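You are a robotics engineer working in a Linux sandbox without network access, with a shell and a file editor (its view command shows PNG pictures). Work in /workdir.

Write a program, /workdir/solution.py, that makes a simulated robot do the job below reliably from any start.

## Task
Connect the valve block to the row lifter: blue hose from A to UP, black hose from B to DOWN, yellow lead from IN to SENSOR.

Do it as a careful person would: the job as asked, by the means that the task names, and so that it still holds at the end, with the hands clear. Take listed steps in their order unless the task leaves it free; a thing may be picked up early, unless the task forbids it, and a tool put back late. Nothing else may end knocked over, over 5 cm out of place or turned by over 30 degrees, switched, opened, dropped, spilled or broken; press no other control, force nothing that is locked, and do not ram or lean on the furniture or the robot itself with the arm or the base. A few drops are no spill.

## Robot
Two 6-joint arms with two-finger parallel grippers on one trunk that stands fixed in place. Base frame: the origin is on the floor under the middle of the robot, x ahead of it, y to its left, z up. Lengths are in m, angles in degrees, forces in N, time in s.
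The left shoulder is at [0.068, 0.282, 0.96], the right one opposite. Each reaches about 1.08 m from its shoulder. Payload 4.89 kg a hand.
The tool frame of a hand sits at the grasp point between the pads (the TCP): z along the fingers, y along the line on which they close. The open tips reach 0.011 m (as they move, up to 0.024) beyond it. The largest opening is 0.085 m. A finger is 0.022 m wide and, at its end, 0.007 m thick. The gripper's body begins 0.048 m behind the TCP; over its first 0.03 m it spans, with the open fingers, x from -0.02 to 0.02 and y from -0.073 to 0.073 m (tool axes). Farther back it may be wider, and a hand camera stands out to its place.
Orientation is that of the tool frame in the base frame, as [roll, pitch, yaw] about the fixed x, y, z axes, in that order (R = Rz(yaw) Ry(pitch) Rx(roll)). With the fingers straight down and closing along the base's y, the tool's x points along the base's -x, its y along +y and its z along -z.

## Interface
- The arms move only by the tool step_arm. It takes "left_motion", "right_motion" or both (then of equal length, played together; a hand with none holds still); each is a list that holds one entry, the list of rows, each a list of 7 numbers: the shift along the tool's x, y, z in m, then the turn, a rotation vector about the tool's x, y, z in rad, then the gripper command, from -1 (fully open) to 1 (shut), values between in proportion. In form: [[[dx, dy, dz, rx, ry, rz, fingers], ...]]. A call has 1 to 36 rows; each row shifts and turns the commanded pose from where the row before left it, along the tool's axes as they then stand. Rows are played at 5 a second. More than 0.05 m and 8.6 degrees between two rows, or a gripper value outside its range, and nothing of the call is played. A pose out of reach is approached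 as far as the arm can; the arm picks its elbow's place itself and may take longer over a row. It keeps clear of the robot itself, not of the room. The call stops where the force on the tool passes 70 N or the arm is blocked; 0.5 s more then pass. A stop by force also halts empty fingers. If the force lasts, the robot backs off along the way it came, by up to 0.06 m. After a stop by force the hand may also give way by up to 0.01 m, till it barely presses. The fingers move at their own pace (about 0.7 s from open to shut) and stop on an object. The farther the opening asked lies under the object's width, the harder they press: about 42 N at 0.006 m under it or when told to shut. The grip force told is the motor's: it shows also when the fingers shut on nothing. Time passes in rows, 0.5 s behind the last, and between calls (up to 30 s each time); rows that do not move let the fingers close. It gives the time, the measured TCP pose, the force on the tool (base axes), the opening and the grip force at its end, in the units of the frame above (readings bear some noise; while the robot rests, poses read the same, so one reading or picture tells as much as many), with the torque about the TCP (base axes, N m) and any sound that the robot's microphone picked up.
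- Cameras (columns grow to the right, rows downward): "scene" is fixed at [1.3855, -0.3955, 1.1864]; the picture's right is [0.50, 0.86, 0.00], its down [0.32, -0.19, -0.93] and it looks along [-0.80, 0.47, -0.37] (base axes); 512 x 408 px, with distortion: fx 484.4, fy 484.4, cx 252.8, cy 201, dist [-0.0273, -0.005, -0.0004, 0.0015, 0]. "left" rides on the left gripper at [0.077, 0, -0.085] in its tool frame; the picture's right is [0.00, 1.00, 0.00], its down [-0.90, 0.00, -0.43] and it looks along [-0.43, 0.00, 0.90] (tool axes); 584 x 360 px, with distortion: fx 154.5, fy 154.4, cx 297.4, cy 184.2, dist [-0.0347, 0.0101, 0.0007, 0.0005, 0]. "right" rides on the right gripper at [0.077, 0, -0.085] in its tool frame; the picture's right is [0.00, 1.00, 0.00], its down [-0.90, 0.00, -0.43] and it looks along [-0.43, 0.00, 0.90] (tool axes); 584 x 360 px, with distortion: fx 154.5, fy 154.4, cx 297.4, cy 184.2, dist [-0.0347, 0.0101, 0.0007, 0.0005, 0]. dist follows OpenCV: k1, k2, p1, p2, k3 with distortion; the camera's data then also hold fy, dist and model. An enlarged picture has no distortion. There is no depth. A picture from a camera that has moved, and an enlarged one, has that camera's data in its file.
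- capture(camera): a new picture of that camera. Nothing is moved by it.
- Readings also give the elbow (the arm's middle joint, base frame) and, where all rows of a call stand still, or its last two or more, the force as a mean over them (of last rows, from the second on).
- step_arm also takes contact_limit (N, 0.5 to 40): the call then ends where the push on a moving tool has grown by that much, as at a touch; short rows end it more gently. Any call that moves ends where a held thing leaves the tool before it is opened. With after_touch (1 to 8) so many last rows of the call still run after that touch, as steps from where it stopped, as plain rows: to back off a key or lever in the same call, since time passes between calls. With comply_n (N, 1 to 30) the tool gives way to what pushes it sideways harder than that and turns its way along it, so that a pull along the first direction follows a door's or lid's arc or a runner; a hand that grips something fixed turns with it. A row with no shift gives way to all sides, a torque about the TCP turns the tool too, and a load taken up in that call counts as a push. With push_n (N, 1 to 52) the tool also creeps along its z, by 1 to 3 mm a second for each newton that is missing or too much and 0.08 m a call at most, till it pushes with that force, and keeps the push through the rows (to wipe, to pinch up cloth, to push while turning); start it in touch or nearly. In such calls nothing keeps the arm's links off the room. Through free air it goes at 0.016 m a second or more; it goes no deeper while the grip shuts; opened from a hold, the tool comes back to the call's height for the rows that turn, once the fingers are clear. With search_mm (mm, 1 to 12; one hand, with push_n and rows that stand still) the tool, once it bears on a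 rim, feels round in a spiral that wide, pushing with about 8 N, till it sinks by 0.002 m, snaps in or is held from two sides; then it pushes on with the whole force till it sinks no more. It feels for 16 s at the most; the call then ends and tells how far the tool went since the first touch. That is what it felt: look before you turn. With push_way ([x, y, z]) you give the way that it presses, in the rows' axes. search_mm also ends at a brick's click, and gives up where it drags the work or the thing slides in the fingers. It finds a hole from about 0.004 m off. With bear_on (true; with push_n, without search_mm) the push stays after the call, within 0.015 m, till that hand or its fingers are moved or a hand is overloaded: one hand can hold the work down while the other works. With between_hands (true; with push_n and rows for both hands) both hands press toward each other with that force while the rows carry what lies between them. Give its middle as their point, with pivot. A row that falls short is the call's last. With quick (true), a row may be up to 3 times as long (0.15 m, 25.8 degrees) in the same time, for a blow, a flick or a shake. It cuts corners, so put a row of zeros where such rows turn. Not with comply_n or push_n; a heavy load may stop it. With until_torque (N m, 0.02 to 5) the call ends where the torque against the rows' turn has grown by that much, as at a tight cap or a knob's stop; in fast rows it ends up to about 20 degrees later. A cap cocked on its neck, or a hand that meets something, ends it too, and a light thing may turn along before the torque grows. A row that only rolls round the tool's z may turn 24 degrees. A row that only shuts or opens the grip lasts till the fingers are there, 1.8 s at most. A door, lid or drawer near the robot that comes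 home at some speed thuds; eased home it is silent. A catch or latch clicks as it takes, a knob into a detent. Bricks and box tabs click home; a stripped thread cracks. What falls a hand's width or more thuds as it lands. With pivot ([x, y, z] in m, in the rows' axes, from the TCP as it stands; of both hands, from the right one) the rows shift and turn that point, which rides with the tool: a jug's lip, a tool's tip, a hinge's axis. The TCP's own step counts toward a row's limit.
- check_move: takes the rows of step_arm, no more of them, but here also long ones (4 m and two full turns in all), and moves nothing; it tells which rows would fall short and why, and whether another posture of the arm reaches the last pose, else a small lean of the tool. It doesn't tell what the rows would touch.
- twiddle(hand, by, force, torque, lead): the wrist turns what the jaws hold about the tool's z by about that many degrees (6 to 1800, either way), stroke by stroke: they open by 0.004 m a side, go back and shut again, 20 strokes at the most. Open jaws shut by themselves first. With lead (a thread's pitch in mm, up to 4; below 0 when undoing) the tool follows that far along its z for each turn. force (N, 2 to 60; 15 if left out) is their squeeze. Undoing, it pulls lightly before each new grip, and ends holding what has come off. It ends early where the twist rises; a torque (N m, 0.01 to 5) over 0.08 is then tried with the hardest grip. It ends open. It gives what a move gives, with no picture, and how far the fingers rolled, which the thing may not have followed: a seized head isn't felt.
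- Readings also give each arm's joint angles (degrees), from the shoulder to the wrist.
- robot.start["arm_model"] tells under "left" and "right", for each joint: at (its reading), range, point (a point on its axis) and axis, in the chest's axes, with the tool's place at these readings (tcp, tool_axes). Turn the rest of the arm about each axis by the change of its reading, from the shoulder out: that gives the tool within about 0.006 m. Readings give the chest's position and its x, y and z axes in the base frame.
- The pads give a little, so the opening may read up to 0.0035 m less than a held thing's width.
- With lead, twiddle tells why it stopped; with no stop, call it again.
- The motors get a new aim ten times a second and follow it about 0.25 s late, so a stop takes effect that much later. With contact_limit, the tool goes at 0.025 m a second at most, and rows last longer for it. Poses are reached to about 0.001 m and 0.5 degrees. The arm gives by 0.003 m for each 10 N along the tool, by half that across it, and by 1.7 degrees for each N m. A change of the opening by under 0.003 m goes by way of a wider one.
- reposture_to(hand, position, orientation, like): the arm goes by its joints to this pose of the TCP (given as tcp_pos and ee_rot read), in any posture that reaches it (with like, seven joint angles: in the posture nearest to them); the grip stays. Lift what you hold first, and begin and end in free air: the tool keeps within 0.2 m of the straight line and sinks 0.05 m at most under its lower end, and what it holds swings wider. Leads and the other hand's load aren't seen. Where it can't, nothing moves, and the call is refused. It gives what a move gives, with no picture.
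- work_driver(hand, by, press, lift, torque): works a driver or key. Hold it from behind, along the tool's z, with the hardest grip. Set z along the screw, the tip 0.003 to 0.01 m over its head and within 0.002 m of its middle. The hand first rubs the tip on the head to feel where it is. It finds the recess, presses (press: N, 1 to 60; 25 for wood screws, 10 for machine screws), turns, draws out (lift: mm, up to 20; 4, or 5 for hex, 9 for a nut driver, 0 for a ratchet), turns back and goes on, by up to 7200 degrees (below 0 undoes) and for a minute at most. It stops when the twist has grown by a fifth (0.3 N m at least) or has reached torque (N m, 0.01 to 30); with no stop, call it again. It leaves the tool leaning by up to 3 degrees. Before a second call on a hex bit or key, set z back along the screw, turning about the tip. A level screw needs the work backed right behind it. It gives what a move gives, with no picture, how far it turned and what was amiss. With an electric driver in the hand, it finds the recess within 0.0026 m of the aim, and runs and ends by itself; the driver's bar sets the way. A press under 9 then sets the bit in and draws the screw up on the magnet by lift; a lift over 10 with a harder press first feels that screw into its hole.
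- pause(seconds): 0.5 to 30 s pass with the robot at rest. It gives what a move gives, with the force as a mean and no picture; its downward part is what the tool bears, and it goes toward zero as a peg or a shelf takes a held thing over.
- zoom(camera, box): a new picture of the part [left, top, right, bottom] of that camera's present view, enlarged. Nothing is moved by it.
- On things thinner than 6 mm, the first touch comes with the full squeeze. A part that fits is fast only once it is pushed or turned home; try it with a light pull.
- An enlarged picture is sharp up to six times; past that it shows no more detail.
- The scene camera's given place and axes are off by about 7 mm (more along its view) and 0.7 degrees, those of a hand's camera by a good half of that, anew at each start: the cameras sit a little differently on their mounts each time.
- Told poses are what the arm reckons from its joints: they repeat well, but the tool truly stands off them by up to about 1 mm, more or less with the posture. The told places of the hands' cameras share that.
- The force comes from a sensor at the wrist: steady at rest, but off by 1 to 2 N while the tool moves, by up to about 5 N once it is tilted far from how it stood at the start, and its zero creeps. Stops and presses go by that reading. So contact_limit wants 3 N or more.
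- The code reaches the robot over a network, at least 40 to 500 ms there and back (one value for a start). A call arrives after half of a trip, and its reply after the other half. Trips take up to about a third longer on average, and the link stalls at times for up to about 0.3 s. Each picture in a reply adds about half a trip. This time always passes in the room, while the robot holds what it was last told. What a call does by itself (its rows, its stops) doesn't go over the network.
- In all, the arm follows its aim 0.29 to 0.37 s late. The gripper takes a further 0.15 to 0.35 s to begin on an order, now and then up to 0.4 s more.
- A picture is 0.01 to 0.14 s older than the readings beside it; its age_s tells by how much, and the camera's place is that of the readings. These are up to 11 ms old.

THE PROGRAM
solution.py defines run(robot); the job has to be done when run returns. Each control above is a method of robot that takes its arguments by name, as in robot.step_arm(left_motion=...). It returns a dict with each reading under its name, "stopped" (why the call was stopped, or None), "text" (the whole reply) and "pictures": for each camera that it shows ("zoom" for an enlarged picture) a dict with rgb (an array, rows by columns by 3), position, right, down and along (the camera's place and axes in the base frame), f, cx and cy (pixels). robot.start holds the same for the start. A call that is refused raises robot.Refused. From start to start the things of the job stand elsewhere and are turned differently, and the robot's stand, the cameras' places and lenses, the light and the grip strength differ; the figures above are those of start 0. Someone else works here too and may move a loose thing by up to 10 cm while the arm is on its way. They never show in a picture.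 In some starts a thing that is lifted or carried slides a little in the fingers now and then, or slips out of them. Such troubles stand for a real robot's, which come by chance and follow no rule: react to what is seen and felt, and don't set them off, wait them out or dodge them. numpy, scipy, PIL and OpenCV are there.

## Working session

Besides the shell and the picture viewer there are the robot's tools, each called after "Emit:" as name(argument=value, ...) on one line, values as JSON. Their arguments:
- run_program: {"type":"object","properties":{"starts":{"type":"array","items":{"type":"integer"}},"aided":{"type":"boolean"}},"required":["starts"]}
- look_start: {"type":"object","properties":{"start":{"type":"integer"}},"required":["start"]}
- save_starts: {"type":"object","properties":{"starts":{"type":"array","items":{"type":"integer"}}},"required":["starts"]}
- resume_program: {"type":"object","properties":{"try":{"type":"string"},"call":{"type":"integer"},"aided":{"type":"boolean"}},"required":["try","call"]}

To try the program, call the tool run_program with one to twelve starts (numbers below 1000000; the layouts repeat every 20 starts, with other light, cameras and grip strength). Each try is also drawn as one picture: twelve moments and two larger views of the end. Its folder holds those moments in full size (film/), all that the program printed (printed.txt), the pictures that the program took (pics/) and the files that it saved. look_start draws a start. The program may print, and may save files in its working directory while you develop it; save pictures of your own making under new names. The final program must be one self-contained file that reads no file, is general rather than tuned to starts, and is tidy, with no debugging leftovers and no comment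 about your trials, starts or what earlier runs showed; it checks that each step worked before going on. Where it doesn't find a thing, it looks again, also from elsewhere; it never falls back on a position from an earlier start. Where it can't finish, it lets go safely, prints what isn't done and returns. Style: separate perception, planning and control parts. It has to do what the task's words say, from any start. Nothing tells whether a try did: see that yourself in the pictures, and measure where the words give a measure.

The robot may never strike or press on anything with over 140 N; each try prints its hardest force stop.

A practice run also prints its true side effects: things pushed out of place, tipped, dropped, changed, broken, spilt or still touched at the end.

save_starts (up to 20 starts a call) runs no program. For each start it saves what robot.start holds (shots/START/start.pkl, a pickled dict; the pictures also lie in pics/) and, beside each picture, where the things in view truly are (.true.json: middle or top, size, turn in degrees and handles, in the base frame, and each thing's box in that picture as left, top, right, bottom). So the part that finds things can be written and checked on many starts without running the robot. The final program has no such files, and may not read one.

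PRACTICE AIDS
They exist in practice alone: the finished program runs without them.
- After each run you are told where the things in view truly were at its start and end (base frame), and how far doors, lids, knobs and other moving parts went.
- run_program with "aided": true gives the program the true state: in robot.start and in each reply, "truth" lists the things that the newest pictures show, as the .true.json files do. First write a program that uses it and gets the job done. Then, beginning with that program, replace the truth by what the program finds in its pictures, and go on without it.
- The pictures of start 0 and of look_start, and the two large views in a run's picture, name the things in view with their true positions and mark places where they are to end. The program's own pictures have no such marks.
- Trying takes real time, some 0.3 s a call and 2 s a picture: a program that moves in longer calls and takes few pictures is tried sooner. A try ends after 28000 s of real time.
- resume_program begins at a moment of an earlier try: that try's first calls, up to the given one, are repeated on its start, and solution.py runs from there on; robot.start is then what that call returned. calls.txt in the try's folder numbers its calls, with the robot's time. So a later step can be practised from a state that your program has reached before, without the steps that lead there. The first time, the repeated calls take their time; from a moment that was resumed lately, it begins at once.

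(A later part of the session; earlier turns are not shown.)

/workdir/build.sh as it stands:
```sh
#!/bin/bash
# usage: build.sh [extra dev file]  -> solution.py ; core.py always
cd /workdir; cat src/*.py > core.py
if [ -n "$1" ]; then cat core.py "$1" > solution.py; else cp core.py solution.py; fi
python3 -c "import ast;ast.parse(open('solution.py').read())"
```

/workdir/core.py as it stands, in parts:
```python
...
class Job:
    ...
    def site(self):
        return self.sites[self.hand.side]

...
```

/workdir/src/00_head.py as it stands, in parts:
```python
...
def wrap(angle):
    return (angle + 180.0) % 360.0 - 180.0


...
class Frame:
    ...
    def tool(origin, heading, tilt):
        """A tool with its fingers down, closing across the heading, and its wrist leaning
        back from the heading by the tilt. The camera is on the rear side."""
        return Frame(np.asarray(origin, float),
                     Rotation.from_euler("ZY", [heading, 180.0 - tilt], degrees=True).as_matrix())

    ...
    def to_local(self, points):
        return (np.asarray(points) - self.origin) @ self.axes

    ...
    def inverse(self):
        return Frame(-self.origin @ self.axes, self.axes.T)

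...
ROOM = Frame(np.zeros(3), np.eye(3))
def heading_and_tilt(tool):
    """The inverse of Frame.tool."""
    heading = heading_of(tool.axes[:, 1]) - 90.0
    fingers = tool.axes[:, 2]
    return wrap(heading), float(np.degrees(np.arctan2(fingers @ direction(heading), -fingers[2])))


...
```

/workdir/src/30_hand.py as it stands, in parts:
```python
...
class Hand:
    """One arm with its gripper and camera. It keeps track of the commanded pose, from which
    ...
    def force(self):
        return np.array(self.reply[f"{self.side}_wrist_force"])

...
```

```bash
cd /workdir && cat src/30_hand.py src/31_job.py
```

```text
# ======================================================================================
# Control
# ======================================================================================

class Hand:
    """One arm with its gripper and camera. It keeps track of the commanded pose, from which
    the robot counts every row."""
    MAX_ROWS = 36
    SETTLING_ROWS = 2

    def __init__(self, robot, side):
        self.robot, self.side = robot, side
        self.arm = Arm(robot.start, side)
        self.reply = robot.start
        self.aim = self.tool
        self.opening = FULL_OPENING
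        self.lens = robot.start["pictures"][side]
        self.mount = self.tool.inverse() @ Picture.from_reply(self.lens, np.zeros(6)).told
        self.mount_error = np.zeros(6)

    @property
    def tool(self):
        """The measured pose."""
        turn = Rotation.from_euler("xyz", self.reply[f"{self.side}_ee_rot"], degrees=True)
        return Frame(np.array(self.reply[f"{self.side}_tcp_pos"]), turn.as_matrix())

    @property
    def gap(self):
        return self.reply[f"{self.side}_finger_gap"]

    @property
    def force(self):
        return np.array(self.reply[f"{self.side}_wrist_force"])

    def heard_click(self):
        return any(word in str(self.reply.get("heard", "")) for word in ("snap", "click"))

    def row(self, change=(0.0,) * 6):
        return [float(value) for value in change] + [float(np.clip(1 - 2 * self.opening / FULL_OPENING, -1, 1))]

    def play(self, rows, **options):
        """Plays rows; returns whether they all ran."""
        for first in range(0, len(rows), self.MAX_ROWS):
            motion = {f"{self.side}_motion": [rows[first:first + self.MAX_ROWS]]}
            self.reply = self.robot.step_arm(**motion, **options)
            if self.reply["stopped"]:
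                self.aim = self.tool
                return False
        return True

    def move(self, *goals, step=0.04, **options):
        """Goes through the goals on straight lines; returns whether nothing stopped it."""
        rows = []
        for goal in goals:
            for pose in straight_way(self.arm, self.aim, goal, step):
                change = self.aim.inverse() @ pose
                rows.append(self.row([*change.origin, *Rotation.from_matrix(change.axes).as_rotvec()]))
                self.aim = pose
        return self.play(rows + [self.row()] * self.SETTLING_ROWS, **options)

    def travel(self, *goals, step=0.04):
        """A move through free air, which has to arrive."""
        ran = self.move(*goals, step=step)
        miss = np.linalg.norm(self.tool.origin - goals[-1].origin)
        if miss > 0.001:
            self.aim = self.tool
        if not ran or miss > 0.01:
            raise Trouble(f"the {self.side} hand did not arrive: {self.reply['stopped'] or 'out of reach'}")

    def set_opening(self, opening):
        self.opening = opening
        self.play([self.row()])

    def look(self, points):
        """An enlarged picture that holds the points, as far as the camera's view does."""
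        local = (self.tool @ self.mount).nudged(self.mount_error).to_local(points).reshape(-1, 3)
        flat = local[:, :2] / np.maximum(local[:, 2:], 0.01)
        pixels = flat * self.lens["f"] + [self.lens["cx"], self.lens["cy"]]
        return self.zoom(pixels.min(axis=0), pixels.max(axis=0))

    def zoom(self, low, high):
        """An enlarged picture that holds a box of the camera's view."""
        size = np.array(self.lens["rgb"].shape[1::-1])
        low, high = np.clip([low, high], 0, size)
        half = size / 2 * max(np.max((high - low) / size), 1 / 6)
        middle = np.clip((low + high) / 2, half, size - half)
        box = [int(round(value)) for value in (*(middle - half), *(middle + half))]
        return Picture.from_reply(self.robot.zoom(camera=self.side, box=box)["pictures"]["zoom"], self.mount_error)


class Job:
    """The steps of the job. Each raises Trouble where its check fails."""
    ATTEMPTS = 10
    SAFE_HEIGHT = 0.135           # of the TCP over the bench: the fingers pass over the blocks
    CARRY_HEIGHTS = (0.075, 0.125)  # of a carried plug: over the seated plugs, and over the blocks
    SEARCH_HEIGHT = 1.08          # of the TCP over the floor, while the bench is unknown
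    LEAST_MATCH = 0.28            # of a plug's edges with a picture
    PUSHES = (16.0, 21.0)         # the usual push on a plug, and the hardest
    GIVE = np.array([0.00022, 0.00013, 0.00022])     # m for each N: into a port, across it, upward

    def __init__(self, robot):
        self.hands = (Hand(robot, "right"), Hand(robot, "left"))
        self.hand = self.hands[0]
        self.sites = {}           # by the side of the hand that measured them
        self.tried = set()        # names of the ports that a plug was brought to
        self.filled = set()       # names of the ports whose plug is home
        self.load = None          # the plug in the fingers: its frame in the tool's, and where it lay
        self.random = np.random.default_rng(0)

    @property
    def site(self):
        return self.sites[self.hand.side]

    @property
    def other_hand(self):
        return self.hands[self.hand is self.hands[0]]

    @property
    def filled_ports(self):
        return [self.site.ports[name] for name in self.filled]

    @property
    def planner(self):
        return Planner(self.hand.arm, self.site, self.filled_ports)

    def planner_round(self, plug, colour, pictures):
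        """A planner that knows what the pictures show besides a plug."""
        return replace(self.planner, clutter=find_clutter(pictures, self.site, self.filled_ports, plug, colour))

    # -- Getting about -----------------------------------------------------------------

    def rise(self):
        """Lifts the hand straight up until it may pass over the blocks."""
        lack = self.SAFE_HEIGHT - self.site.height(self.hand.aim.origin)
        if lack > 0.002:
            self.hand.travel(self.hand.aim.shifted(lack * UP), step=0.025)

    def go_to(self, tool):
        """Brings the empty hand to a pose by way of the safe height."""
        self.rise()
        lack = self.SAFE_HEIGHT - self.site.height(tool.origin)
        self.hand.travel(*([tool.shifted(lack * UP)] if lack > 0.002 else []), tool)

    @staticmethod
    def hover(hand, site):
        """Takes a hand to a place high over the bench, in front of the blocks."""
        place = site.bench.to_world([-0.2, 0.0, 0.33])
        hand.travel(Frame.tool(place, heading_of(place - hand.arm.base), 0.0))

    @staticmethod
    def park(hand):
        """Takes a hand up and back, out of the other's way."""
        hand.travel(Frame.tool(hand.arm.base + [0.34, -0.14 * np.sign(hand.arm.base[1]), 0.46], 0.0, 0.0))

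    def change_hands(self):
        site = self.site
        self.rise()
        self.hover(self.hand, site)
        self.park(self.hand)
        self.hand = self.other_hand
        self.hover(self.hand, site)
        if self.hand.side not in self.sites:
            self.sites[self.hand.side] = site
            self.measure_site(site.blocks, site.port_indices)

    # -- The blocks --------------------------------------------------------------------

    def survey(self):
        self.park(self.other_hand)
        self.measure_site(self.search_blocks())

    def search_blocks(self):
        """Looks round until both blocks are found."""
        blocks = []

        def viewpoints():
            for x, y, heading in ((0.5, -0.1, 45), (0.62, -0.12, 90), (0.45, -0.05, 0), (0.45, 0.05, -45), (0.45, -0.3, 20)):
                yield Frame.tool([x, y, self.SEARCH_HEIGHT], heading, 10.0)
                for sideways in (-0.16, 0.16) if blocks else ():
                    place = blocks[0].to_world([-0.2, sideways, 0.0])
                    yield Frame.tool([place[0], place[1], self.SEARCH_HEIGHT], blocks[0].heading, 15.0)

        size = np.array(self.hand.lens["rgb"].shape[1::-1])
        for tool in filter(self.hand.arm.reaches, viewpoints()):
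            self.hand.travel(tool)
            for left in (0.25, 0.04, 0.46):
                for block in find_blocks(self.hand.zoom(size * [left, 0.17], size * [left + 0.5, 0.67])):
                    if all(np.linalg.norm(block.origin - other.origin) > 0.1 for other in blocks):
                        blocks.append(block)
                if len(blocks) == 2:
                    return blocks
        raise Trouble("the two blocks were not found")

    def measure_site(self, blocks, port_indices=None):
        """Measures the ports from close by, and with them how the camera sits on the hand."""
        hand = self.hand
        outline = face_points(grid([-0.095, 0.095], [-0.045, 0.05]))
        sightings = []
        for round_number in range(3):
            for block in blocks:
                for tool in calibration_views(hand.arm, hand.mount, block.shifted(0.015 * round_number * UP)):
                    hand.travel(tool)
                    sightings += sight_holes(hand.look(block.to_world(outline)), blocks)
            counts = [sum(sighting[1] == index for sighting in sightings) for index in range(len(blocks))]
            if min(counts) >= 5 and sum(counts) >= 14:
                mount_error, measured, misfit = adjust_blocks_and_mount(sightings, blocks)
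                port_indices = port_indices or read_port_names(sightings)
                if misfit < 0.0006 and port_indices:
                    hand.mount_error = mount_error
                    self.sites[hand.side] = Site(measured, port_indices)
                    return
        raise Trouble("the ports could not be measured and their labels read")

    # -- Finding a plug ----------------------------------------------------------------

    def look_down(self, target, height, reach):
        """A picture of the bench within a reach (ahead and sideways) of a point, or None."""
        tool = self.planner.view_from_above(self.hand.mount, target, height)
        if tool is None:
            return None
        self.rise()
        self.hand.opening = FULL_OPENING
        self.go_to(tool)
        corners = [(ahead * reach[0], sideways * reach[1], 0.0) for ahead in (-1, 1) for sideways in (-1, 1)]
        return self.hand.look(Frame.level(self.site.at_height(target, 0.0), heading_and_tilt(tool)[0]).to_world(corners))

    def overviews(self, places):
        """Pictures of the bench round some places, given in its frame; each is taken when asked for."""
        pictures = (self.look_down(self.site.bench.to_world([*place, 0.0]), 0.34, (0.17, 0.24)) for place in places)
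        return filter(None, pictures)

    def inspect(self, colour, rough):
        """Looks at a plug from close above. Returns the picture and the plug's frame, or None."""
        picture = self.look_down(rough.to_world([-BODY_LENGTH / 2, 0.0, 0.0]), 0.225, (0.055, 0.08))
        for guess in find_plugs(picture, self.site, colour, self.filled_ports) if picture else ():
            match, plug = fit_plug(picture, colour, guess, [0.002, 0.002, 0.002, 0.12, 0.06, 0.08],
                                   [0.005, 0.005, 0.002, 0.2, 0.1, 0.2])
            if match > self.LEAST_MATCH:
                return picture, plug
        return None

    def locate(self, colour, port):
        """Finds a loose plug of a colour; of two, the one on the port's side. Returns as inspect does."""
        side = np.sign(self.site.along(port.origin))
        alone = any(name in self.filled for lead, *names in CONNECTIONS if lead == colour for name in names)
        places = [(-0.09, 0.2 * side), (-0.09, -0.2 * side), (-0.13, 0.0), (-0.03, 0.33 * side), (-0.2, 0.1 * side), (-0.03, 0.08 * side)]
        later = []
        for count, picture in enumerate(self.overviews(places), 1):
            later += find_plugs(picture, self.site, colour, self.filled_ports)
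            later.sort(key=lambda rough: side * self.site.along(rough.origin))
            while later and (alone or side * self.site.along(later[-1].origin) > (0.1 if count == 1 else -0.06)):
                if found := self.inspect(colour, later.pop()):
                    return found
        for rough in reversed(later):
            if found := self.inspect(colour, rough):
                return found
        raise Trouble(f"no loose {colour} plug was found")

    # -- Picking up and laying down ----------------------------------------------------

    def lower_onto(self, tool):
        """Lowers the open fingers by feel; the bench may stop them just short."""
        if not self.hand.move(tool, step=0.004, contact_limit=4.0):
            short = np.linalg.norm(self.hand.tool.origin - tool.origin)
            if short > 0.003:
                raise Trouble(f"the fingers met something {short * 1000:.0f} mm before the grasp")
            self.hand.move(self.hand.aim.shifted(0.001 * UP))

    def check_grip(self):
        if not 2 * BODY_FLAT - 0.002 < self.hand.gap < 2 * BODY_CORNER + 0.0012:
            raise Trouble(f"the fingers stand {self.hand.gap * 1000:.1f} mm apart, which is not a plug's width")

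    def pick_up(self, colour, plug, grasp):
        """Grasps a lying plug after a last look from just above it."""
        hand, site = self.hand, self.site
        hand.opening = grasp.opening
        self.go_to(grasp.tool(site, plug).shifted(0.028 * UP))
        picture = hand.look(plug_corners(plug, 0.006))
        match, plug = fit_plug(picture, colour, plug, [0.002, 0.002, 0.001, 0.05, 0.04, 0.04], [0.004, 0.004, 0.002, 0.15, 0.1, 0.1])
        if match < self.LEAST_MATCH or colour_share(picture, site, plug, colour) < 0.5:
            raise Trouble(f"the {colour} plug is no longer where it was seen")
        self.lower_onto(grasp.tool(site, plug))
        hand.set_opening(0.0)
        self.check_grip()
        held = grasp.held(site, plug)
        short = (hand.tool.origin - grasp.tool(site, plug).origin)[2]
        self.load = held.shifted(-short * hand.tool.axes[2]), plug

    def carry(self, goal):
        """Takes the held plug over the other leads to a tool pose, feeling for a snag."""
        hand = self.hand
        for height in self.CARRY_HEIGHTS:
            way = self.planner.carry(hand.aim, goal, self.load[0], height)
            if way and hand.move(*way, step=0.005, contact_limit=6.0):
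                return self.check_grip()
            self.check_grip()
        raise Trouble("the plug could not be carried to its place")

    def lay_down(self, place):
        """Lays the held plug at a level place on the bench."""
        tool = tool_holding(Frame.level(self.site.at_height(place.origin, BODY_FLAT), place.heading), self.load[0])
        self.carry(tool.shifted(0.012 * UP))
        self.hand.move(tool, step=0.002, contact_limit=4.0)
        self.let_go()

    def let_go(self):
        """Opens the fingers a little and draws them off."""
        self.hand.set_opening(RELEASE_OPENING)
        self.load = None
        self.hand.travel(self.hand.aim.nudged([0.0, 0.0, -0.03, 0.0, 0.0, 0.0]), step=0.015)

    def pull_free(self, colour, plug):
        """Draws a plug that can't be grasped where it lies into the open, by its cable."""
        hand, site = self.hand, self.site
        picture = self.look_down(plug.to_world([-0.09, 0.0, 0.0]) + [*self.random.uniform(-0.03, 0.03, 2), 0.0], 0.3, (0.16, 0.24))
        cable = trace_cable(picture, site, plug, colour) if picture else []
        pull = len(cable) > 6 and self.planner_round(plug, colour, [picture]).pull(plug, cable, self.random)
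        if not pull:
            raise Trouble(f"neither the {colour} plug nor its cable can be grasped")
        grip, end = pull
        hand.opening = CABLE_OPENING
        self.go_to(grip.shifted(0.015 * UP))
        hand.move(grip.shifted(-0.003 * UP), step=0.002, contact_limit=3.5)
        hand.move(hand.aim.shifted(0.0005 * UP))
        hand.set_opening(0.0)
        if not 0.0012 < hand.gap < 2 * CABLE_RADIUS + 0.001:
            raise Trouble(f"the fingers stand {hand.gap * 1000:.1f} mm apart, which is not a cable's width")
        hand.move(grip.shifted(0.012 * UP), end, step=0.005, contact_limit=5.0)
        self.let_go()

    def take(self, colour, found, port=None):
        """Picks a found plug up, in a way that suits the port if one is given. Returns False if the
        plug had to be drawn into the open or needs the other hand, and has to be looked for anew."""
        picture, plug = found
        planner = self.planner_round(plug, colour, [picture])
        if grasp := planner.grasp(plug, port):
            self.pick_up(colour, plug, grasp)
        elif replace(planner, arm=self.other_hand.arm).grasp(plug, port):
            self.change_hands()
        else:
            self.pull_free(colour, plug)
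        return grasp is not None

    def free_hand(self):
        """Empties the hand after a mishap. A plug goes back to where it lay, or else straight down."""
        hand = self.hand
        hand.aim = hand.tool
        if self.load and hand.gap > 2 * CABLE_RADIUS:
            try:
                self.lay_down(self.load[1])
            except Trouble:
                hand.move(Frame(self.site.at_height(hand.aim.origin, 0.02), hand.aim.axes), step=0.005, contact_limit=4.0)
        self.load = None
        if hand.opening < RELEASE_OPENING:
            hand.set_opening(RELEASE_OPENING)
        self.rise()

    # -- Plugging in -------------------------------------------------------------------

    def see_held(self, colour):
        """Measures how the plug sits in the fingers now, since it may have rolled or slid."""
        hand, (held, origin) = self.hand, self.load
        self.check_grip()
        picture = hand.look(plug_corners(hand.tool @ held, 0.01))
        tool = picture.told @ hand.mount.inverse()
        upright = tool @ Frame(held.origin * [1, 0, 1], Frame.tool(np.zeros(3), 0.0, lean_of(held)).axes.T)
        roll = np.arccos(np.clip(hand.gap / (2 * BODY_CORNER), BODY_FLAT / BODY_CORNER, 1.0))
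        fits = []
        for sign, wide in ((1, 1), (-1, 1), (1, 4)):
            scale = np.array([wide, 1, wide, 1, wide, 1])
            match, plug = fit_plug(picture, colour, upright.nudged([0, 0, 0, sign * roll, 0, 0]),
                                   scale * [0.0015, 0.0005, 0.0015, 0.12, 0.05, 0.01],
                                   scale * [0.002, 0.002, 0.002, 0.4, 0.05, 0.02], slot=hand.gap - 0.0033)
            fits.append((match - 0.012 * wide, plug))
        match, plug = max(fits, key=lambda fit: fit[0])
        if match < self.LEAST_MATCH - 0.05:
            raise Trouble(f"the {colour} plug was not made out in the fingers")
        self.load = tool.inverse() @ plug, origin
        return self.load[0]

    def push_home(self, port, held, idle_force):
        """Pushes the held plug along the port's axis in short steps, giving way sideways as the force
        asks, till it goes no farther. Returns the depth of its front and whether it clicked."""
        hand = self.hand

        def depth():
            return port.to_local(hand.tool.to_world(held.origin))[0]

        def press(push):
            felt = (hand.force - idle_force) @ port.axes
            hand.move(hand.aim.shifted(port.axes @ (self.GIVE * (felt + [push, 0.0, 0.0]))), step=0.002)
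            return hand.heard_click()

        clicked = False
        for push in self.PUSHES:
            for _ in range(10):
                before = depth()
                clicked |= press(push)
                if depth() - before < 0.0004 and (idle_force - hand.force) @ port.axes[:, 0] > 0.8 * push or depth() > 0.002:
                    break
            if clicked or depth() > 0.002 or depth() < -PIN_LENGTH + 0.0005:
                break
        reached = depth()
        press(1.0)
        return reached, clicked

    def insert(self, colour, port):
        """Lines the held plug up by sight and pushes it in; if it meets the rim, it feels for the hole.
        Returns whether it clicked."""
        hand = self.hand
        for attempt in range(3):
            held = self.see_held(colour)
            if not self.planner.can_insert(port, held):
                raise Trouble(f"the {colour} plug sits too badly in the fingers")
            hand.travel(tool_holding(port, held, -PIN_LENGTH - 0.003), step=0.008)
            idle_force = hand.force
            if attempt:
                hand.play([hand.row()] * 3, push_n=12.0, search_mm=5.0, push_way=list(map(float, hand.aim.axes.T @ port.axes[:, 0])))
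                hand.aim = hand.tool
            clicked = hand.heard_click()
            depth, clicked_now = self.push_home(port, held, idle_force)
            if clicked or clicked_now or depth > -PIN_LENGTH / 2:
                return clicked or clicked_now
            hand.travel(tool_holding(port, held, -STAND_OFF), step=0.004)
        raise Trouble(f"the {colour} plug did not go into its port")

    def see_in_port(self, colour, port):
        """The frame of the plug of a colour that sticks in a port, or None."""
        picture = self.hand.look(plug_corners(port.nudged([-0.005, 0, 0, 0, 0, 0]), 0.008))
        fits = [fit_plug(picture, colour, port.nudged([-0.003, 0, 0, roll, 0, 0]),
                         [0.004, 0.0006, 0.0008, 0.12, 0.04, 0.02], [0.015, 0.001, 0.0015, 0.4, 0.15, 0.06])
                for roll in (0.0, np.radians(30.0))]
        match, plug = max(fits, key=lambda fit: fit[0])
        return plug if match > self.LEAST_MATCH and colour_share(picture, self.site, plug, colour) > 0.6 else None

    def visit_port(self, colour, port):
        """Goes over a port and looks what sticks in it."""
        self.hand.opening = RELEASE_OPENING + 0.01
        self.go_to(self.grasp_at(port).tool(self.site, port).nudged([0.0, 0.0, -0.035, 0.0, 0.0, 0.0]))
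        return self.see_in_port(colour, port)

    def grasp_at(self, port):
        grasp = replace(self.planner, filled_ports=[]).grasp_at(port)
        if grasp is None:
            raise Trouble(f"the {self.hand.side} hand does not reach the port")
        return grasp

    def push_again(self, port, plug):
        """Takes hold of a plug that sticks half in its port and pushes it home. Returns whether it clicked."""
        hand = self.hand
        grasp = replace(self.grasp_at(port), twist=wrap(port.heading - plug.heading))
        hand.opening = RELEASE_OPENING
        hand.travel(grasp.tool(self.site, plug).shifted(0.022 * UP))
        self.lower_onto(grasp.tool(self.site, plug))
        idle_force = hand.force
        hand.set_opening(0.0)
        self.check_grip()
        return self.push_home(port, grasp.held(self.site, plug), idle_force)[1]

    @staticmethod
    def looks_home(plug, port, margin=0.0012):
        return plug is not None and port.to_local(plug.origin)[0] > -margin

    # -- The whole ---------------------------------------------------------------------

    def persist(self, what, step, attempts):
        """Repeats a step until it returns True; returns whether it did."""
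        for _ in range(attempts):
            try:
                if step():
                    return True
            except Trouble as trouble:
                print(f"{what}: {trouble}")
                self.free_hand()
        return False

    def make_room(self):
        """Lays those plugs aside that the leads connected before them would hem in."""
        pictures = []

        def lay_aside(colour, name, earlier):
            port = self.site.ports[name]
            pairs = [[self.site.ports[end] for end in ends] for _, *ends in earlier]
            pictures[:] = pictures or self.overviews([(-0.09, 0.25), (-0.09, 0.0), (-0.09, -0.25)])
            side = np.sign(self.site.along(port.origin))
            roughs = [rough for picture in pictures for rough in find_plugs(picture, self.site, colour, [])
                      if side * self.site.along(rough.origin) > 0]
            if not roughs or not self.planner.foreseeing(pairs).is_hemmed_in(roughs[0], port):
                return True
            place = self.planner_round(roughs[0], colour, pictures).foreseeing(pairs).place_near(port)
            pictures.clear()
            found = place and self.inspect(colour, roughs[0])
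            if found and self.take(colour, found):
                self.lay_down(place)
                return True
            return place is None

        for index in range(len(CONNECTIONS) - 1, 0, -1):
            colour, *names = CONNECTIONS[index]
            for name in names:
                self.persist(f"Laying the {colour} plug for {name} aside", lambda: lay_aside(colour, name, CONNECTIONS[:index]), 3)

    def plug_in(self, colour, name):
        """One go at a port. Returns whether its plug is home."""
        port = self.site.ports[name]
        stuck = self.visit_port(colour, port) if name in self.tried and self.planner.grasp_at(port) else None
        if self.looks_home(stuck, port):
            return True
        if stuck:
            clicked = self.push_again(port, stuck)
        else:
            if not self.planner.grasp_at(port):
                self.change_hands()
                return False
            if not self.take(colour, self.locate(colour, port), port):
                return False
            self.carry(tool_holding(port, self.load[0], -STAND_OFF))
            self.tried.add(name)
            clicked = self.insert(colour, port)
        self.let_go()
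        return self.looks_home(self.see_in_port(colour, port), port, 0.0025 if clicked or stuck else 0.0012)

    def connect(self, colour, name):
        if self.persist(f"The {colour} plug for {name}", lambda: self.plug_in(colour, name), self.ATTEMPTS):
            self.filled.add(name)

    def withdraw(self):
        if self.sites:
            self.free_hand()
            self.hover(self.hand, self.site)


def run(robot):
    job = Job(robot)
    plugs = [(colour, name) for colour, *names in CONNECTIONS for name in names]
    try:
        job.survey()
        job.make_room()
        for colour, name in plugs:
            job.connect(colour, name)
        job.withdraw()
    except (Trouble, robot.Refused) as trouble:
        print(f"Stopped: {trouble}")
    missing = [f"{colour} to {name}" for colour, name in plugs if name not in job.filled]
    print("Not done: " + ", ".join(missing) if missing else "All six plugs are home.")
```

```bash
cd /workdir && cat > d_log.py <<'EOF'

# ---- development wrapper ----
import pickle, os, time, traceback, json, sys
_LOG=[]; _PICS=[]; _FITS=[]; _STATE={}
def _log(*a): _LOG.append(' '.join(str(x) for x in a))
def _fmt(f): return f"{np.round(f.origin*1000,1).tolist()} {np.round(Rotation.from_matrix(f.axes).as_euler('xyz',degrees=True),1).tolist()}"
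def _bf(f):
    job=_STATE.get('job')
    try: b=job.site.bench.inverse()@f
    except Exception: return _fmt(f)
    return f"B({b.origin[0]*1000:.0f},{b.origin[1]*1000:.0f},{b.origin[2]*1000:.1f} h{b.heading:.0f})"
def _pid(p):
    for i,q in enumerate(_PICS):
        if q is p: return i
    _PICS.append(p); return len(_PICS)-1
_fit=fit_plug
def fit_plug(picture,colour,guess,*a,**k):
    m,f=_fit(picture,colour,guess,*a,**k)
    fr=sys._getframe(1); who=fr.f_code.co_name
    if who.startswith('<'): who=fr.f_back.f_code.co_name
    _FITS.append((who,colour,_pid(picture),m,[(x.origin,x.axes) for x in (ROOM,guess,f)]))
    _log(f'   fit {who} {colour} pic{_pid(picture)} m={m:.2f}',_bf(f),'| vs guess',_fmt(guess.inverse()@f)); return m,f
_zoom=Hand.zoom
def _z(self,lo,hi):
    p=_zoom(self,lo,hi); _pid(p); return p
Hand.zoom=_z
_play=Hand.play
_CALLS=[0]
def _p(self,rows,**o):
    ok=_play(self,rows,**o); r=self.reply
    ex=[l for l in r['text'].split('\n') if l.startswith(('heard','the '))]
    job=_STATE.get('job')
    try:
        b=job.site.bench; pos=np.round(b.to_local(self.tool.origin)*1000,1).tolist(); F=np.round(self.force@b.axes,1).tolist(); hd=b.heading
    except Exception: pos=r[self.side+'_tcp_pos']; F=self.force.tolist(); hd=0
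    h,t=heading_and_tilt(self.tool)
    _log(f"  t={r['t']} {self.side[0]} n={len(rows)} {[k[:4] for k in o]} {pos} h={wrap(h-hd):.1f} t={t:.1f} F={F} gap={self.gap}",(r['stopped'] or '')[:110],ex or '')
    return ok
Hand.play=_p
def _wrap(name):
    f=globals()[name]
    def g(*a,**k):
        r=f(*a,**k)
        if name=='find_plugs': _log('   find',a[2],'pic',_pid(a[0]),[_bf(x) for x in r])
        elif name=='trace_cable': _log('   trace pic',_pid(a[0]),len(r)); _STATE.setdefault('traces',[]).append((_pid(a[0]),[x.origin for x in r]))
        elif name=='adjust_blocks_and_mount': _log('   adjust',len(a[0]),np.round(r[0]*1000,1),[_fmt(b) for b in r[1]],round(r[2]*1000,2))
        return r
    globals()[name]=g
for _n in ('find_plugs','trace_cable','adjust_blocks_and_mount'): _wrap(_n)
def _wrapp(name):
    f=getattr(Planner,name)
    def g(self,*a,**k):
        t=time.process_time(); r=f(self,*a,**k)
        s=_bf(r) if isinstance(r,Frame) else [_bf(x) for x in r] if isinstance(r,(tuple,list)) else r
        _log('   plan',name,s,f'{time.process_time()-t:.1f}s'); return r
    setattr(Planner,name,g)
for _n in ('grasp','pull','place_near','is_hemmed_in'): _wrapp(_n)
def _wrapm(name):
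    f=getattr(Job,name)
    def g(self,*a,**k):
        _STATE['job']=self
        _log(name.upper(),[x for x in a if isinstance(x,(str,bool))])
        try:
            r=f(self,*a,**k)
            if name in('push_home','plug_in','insert'): _log('  ->',name,r)
            if name=='see_in_port': _log('  -> depth',r and np.round(a[1].to_local(r.origin)*1000,1))
            if name=='see_held': _log('  -> held',_fmt(r))
            return r
        except Trouble as t:
            _log('!!',name,t); raise
    setattr(Job,name,g)
for _n in ('survey','make_room','plug_in','pick_up','pull_free','carry','insert','let_go','lay_down','change_hands','push_again','visit_port','free_hand','push_home','see_in_port','see_held','check_all','locate'):
    if hasattr(Job,_n): _wrapm(_n)
_run=run
def run(robot):
    t0=time.time()
    try: _run(robot)
    except BaseException:
        _log(traceback.format_exc()); raise
    finally:
        job=_STATE.get('job')
        open('log.txt','w').write('\n'.join(_LOG)+f'\nreal {time.time()-t0:.0f} from {time.strftime("%H:%M:%S",time.gmtime(t0))} cpu {time.process_time():.0f}\n')
        pickle.dump(dict(pics=[(p.rgb.astype('u1'),p.told.origin,p.told.axes,p.focal,p.centre,p.mount_error) for p in _PICS],fits=_FITS,traces=_STATE.get('traces'),
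            sites={k:([(b.origin,b.heading) for b in s.blocks],s.port_indices) for k,s in job.sites.items()}),open('log.pkl','wb'))
EOF
./build.sh d_log.py; ls runs | tail -5; df -h /workdir | tail -1; du -sh runs
```

```text
009_start17
009_start18
009_start19
010_start16
010_start6
/dev/vda        252G  2.0G   80G   3% /
541M	runs
```

View /workdir/v/a.png

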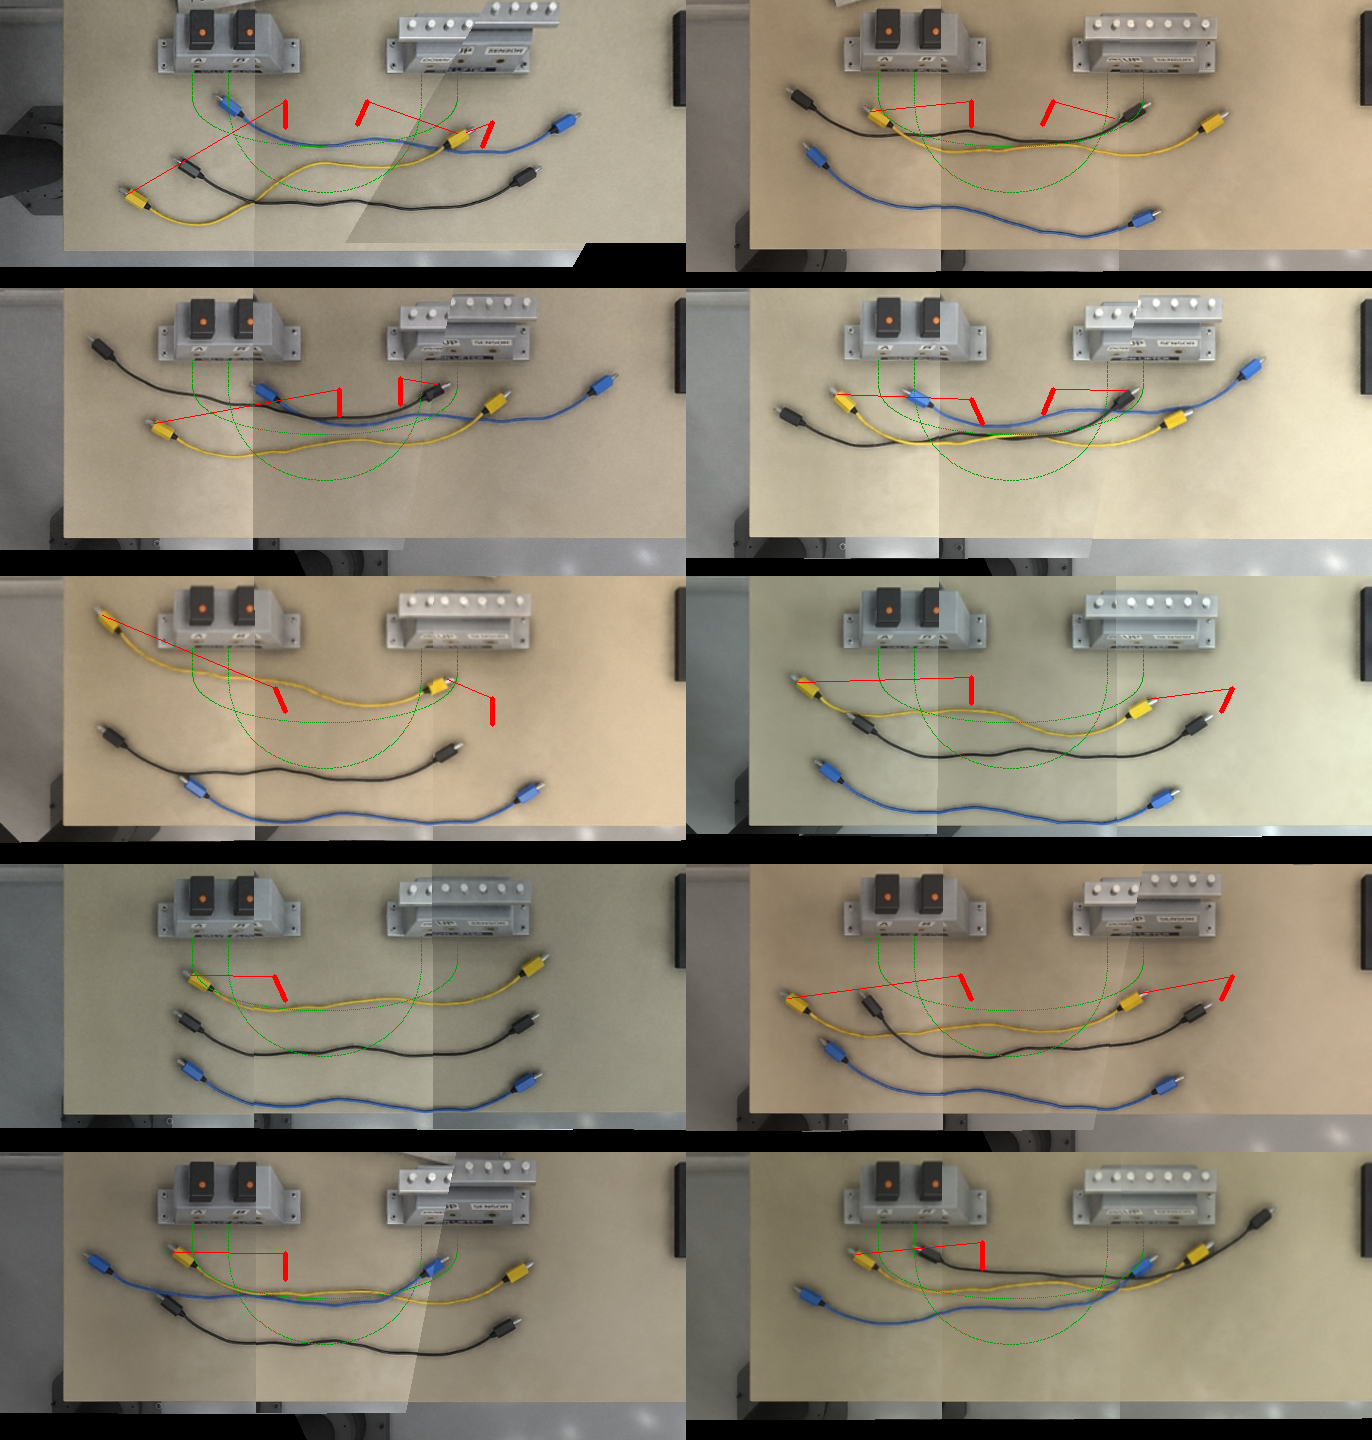

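Emit:
run_program(starts=[6,4])

```text
start 6: the program ran to its end; ended at 402 s after 206 calls; force stops 0; side effects: none; picture: runs/011_start6/film.png
truly, at the start (base frame, m): blue air hose middle [0.55, -0.107, 0.722]; blue hose plug middle [0.42, 0.094, 0.727], turned 9.0 degrees; blue hose plug middle [0.739, -0.254, 0.727], turned -103.0 degrees; black air hose middle [0.602, -0.052, 0.722]; black hose plug middle [0.465, 0.144, 0.727], turned 10.0 degrees; black hose plug middle [0.795, -0.193, 0.727], turned -102.0 degrees; yellow sensor lead middle [0.661, -0.015, 0.722]; yellow lead plug middle [0.515, 0.175, 0.727], turned 13.0 degrees; yellow lead plug middle [0.861, -0.146, 0.727], turned -99.0 degrees
truly, at the end (base frame, m): blue air hose middle [0.619, 0.026, 0.738]; blue hose plug middle [0.545, 0.213, 0.758], turned -45.0 degrees; blue hose plug middle [0.807, -0.049, 0.758], turned -45.0 degrees; black air hose middle [0.596, 0.003, 0.736]; black hose plug middle [0.581, 0.177, 0.758], turned -45.0 degrees; black hose plug middle [0.771, -0.014, 0.758], turned -45.0 degrees; yellow sensor lead middle [0.674, -0.045, 0.734]; yellow lead plug middle [0.616, 0.142, 0.758], turned -45.0 degrees; yellow lead plug middle [0.842, -0.085, 0.759], turned -46.0 degrees
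All six plugs are home.

start 4: the program ran to its end; ended at 486 s after 234 calls; force stops 0; side effects: none; picture: runs/011_start4/film.png
truly, at the start (base frame, m): blue air hose middle [0.517, -0.218, 0.722]; blue hose plug middle [0.382, -0.021, 0.727], turned 10.0 degrees; blue hose plug middle [0.709, -0.36, 0.727], turned -102.0 degrees; black air hose middle [0.481, -0.093, 0.722]; black hose plug middle [0.351, 0.108, 0.727], turned 8.0 degrees; black hose plug middle [0.669, -0.24, 0.727], turned -104.0 degrees; yellow sensor lead middle [0.56, 0.009, 0.722]; yellow lead plug middle [0.461, 0.226, 0.727], turned 0.0 degrees; yellow lead plug middle [0.725, -0.164, 0.727], turned -112.0 degrees; hook-up chart middle [0.854, 0.114, 0.853], turned -57.0 degrees; new cartridge middle [1.01, -0.397, 0.768], turned -45.0 degrees
truly, at the end (base frame, m): blue air hose middle [0.585, -0.081, 0.742]; blue hose plug middle [0.51, 0.107, 0.758], turned -45.0 degrees; blue hose plug middle [0.771, -0.155, 0.758], turned -45.0 degrees; black air hose middle [0.561, -0.104, 0.736]; black hose plug middle [0.545, 0.071, 0.758], turned -45.0 degrees; black hose plug middle [0.736, -0.12, 0.758], turned -45.0 degrees; yellow sensor lead middle [0.623, -0.141, 0.733]; yellow lead plug middle [0.58, 0.035, 0.758], turned -44.0 degrees; yellow lead plug middle [0.807, -0.191, 0.757], turned -46.0 degrees
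The blue plug for A: the fingers stand 0.0 mm apart, which is not a plug's width
All six plugs are home.
```

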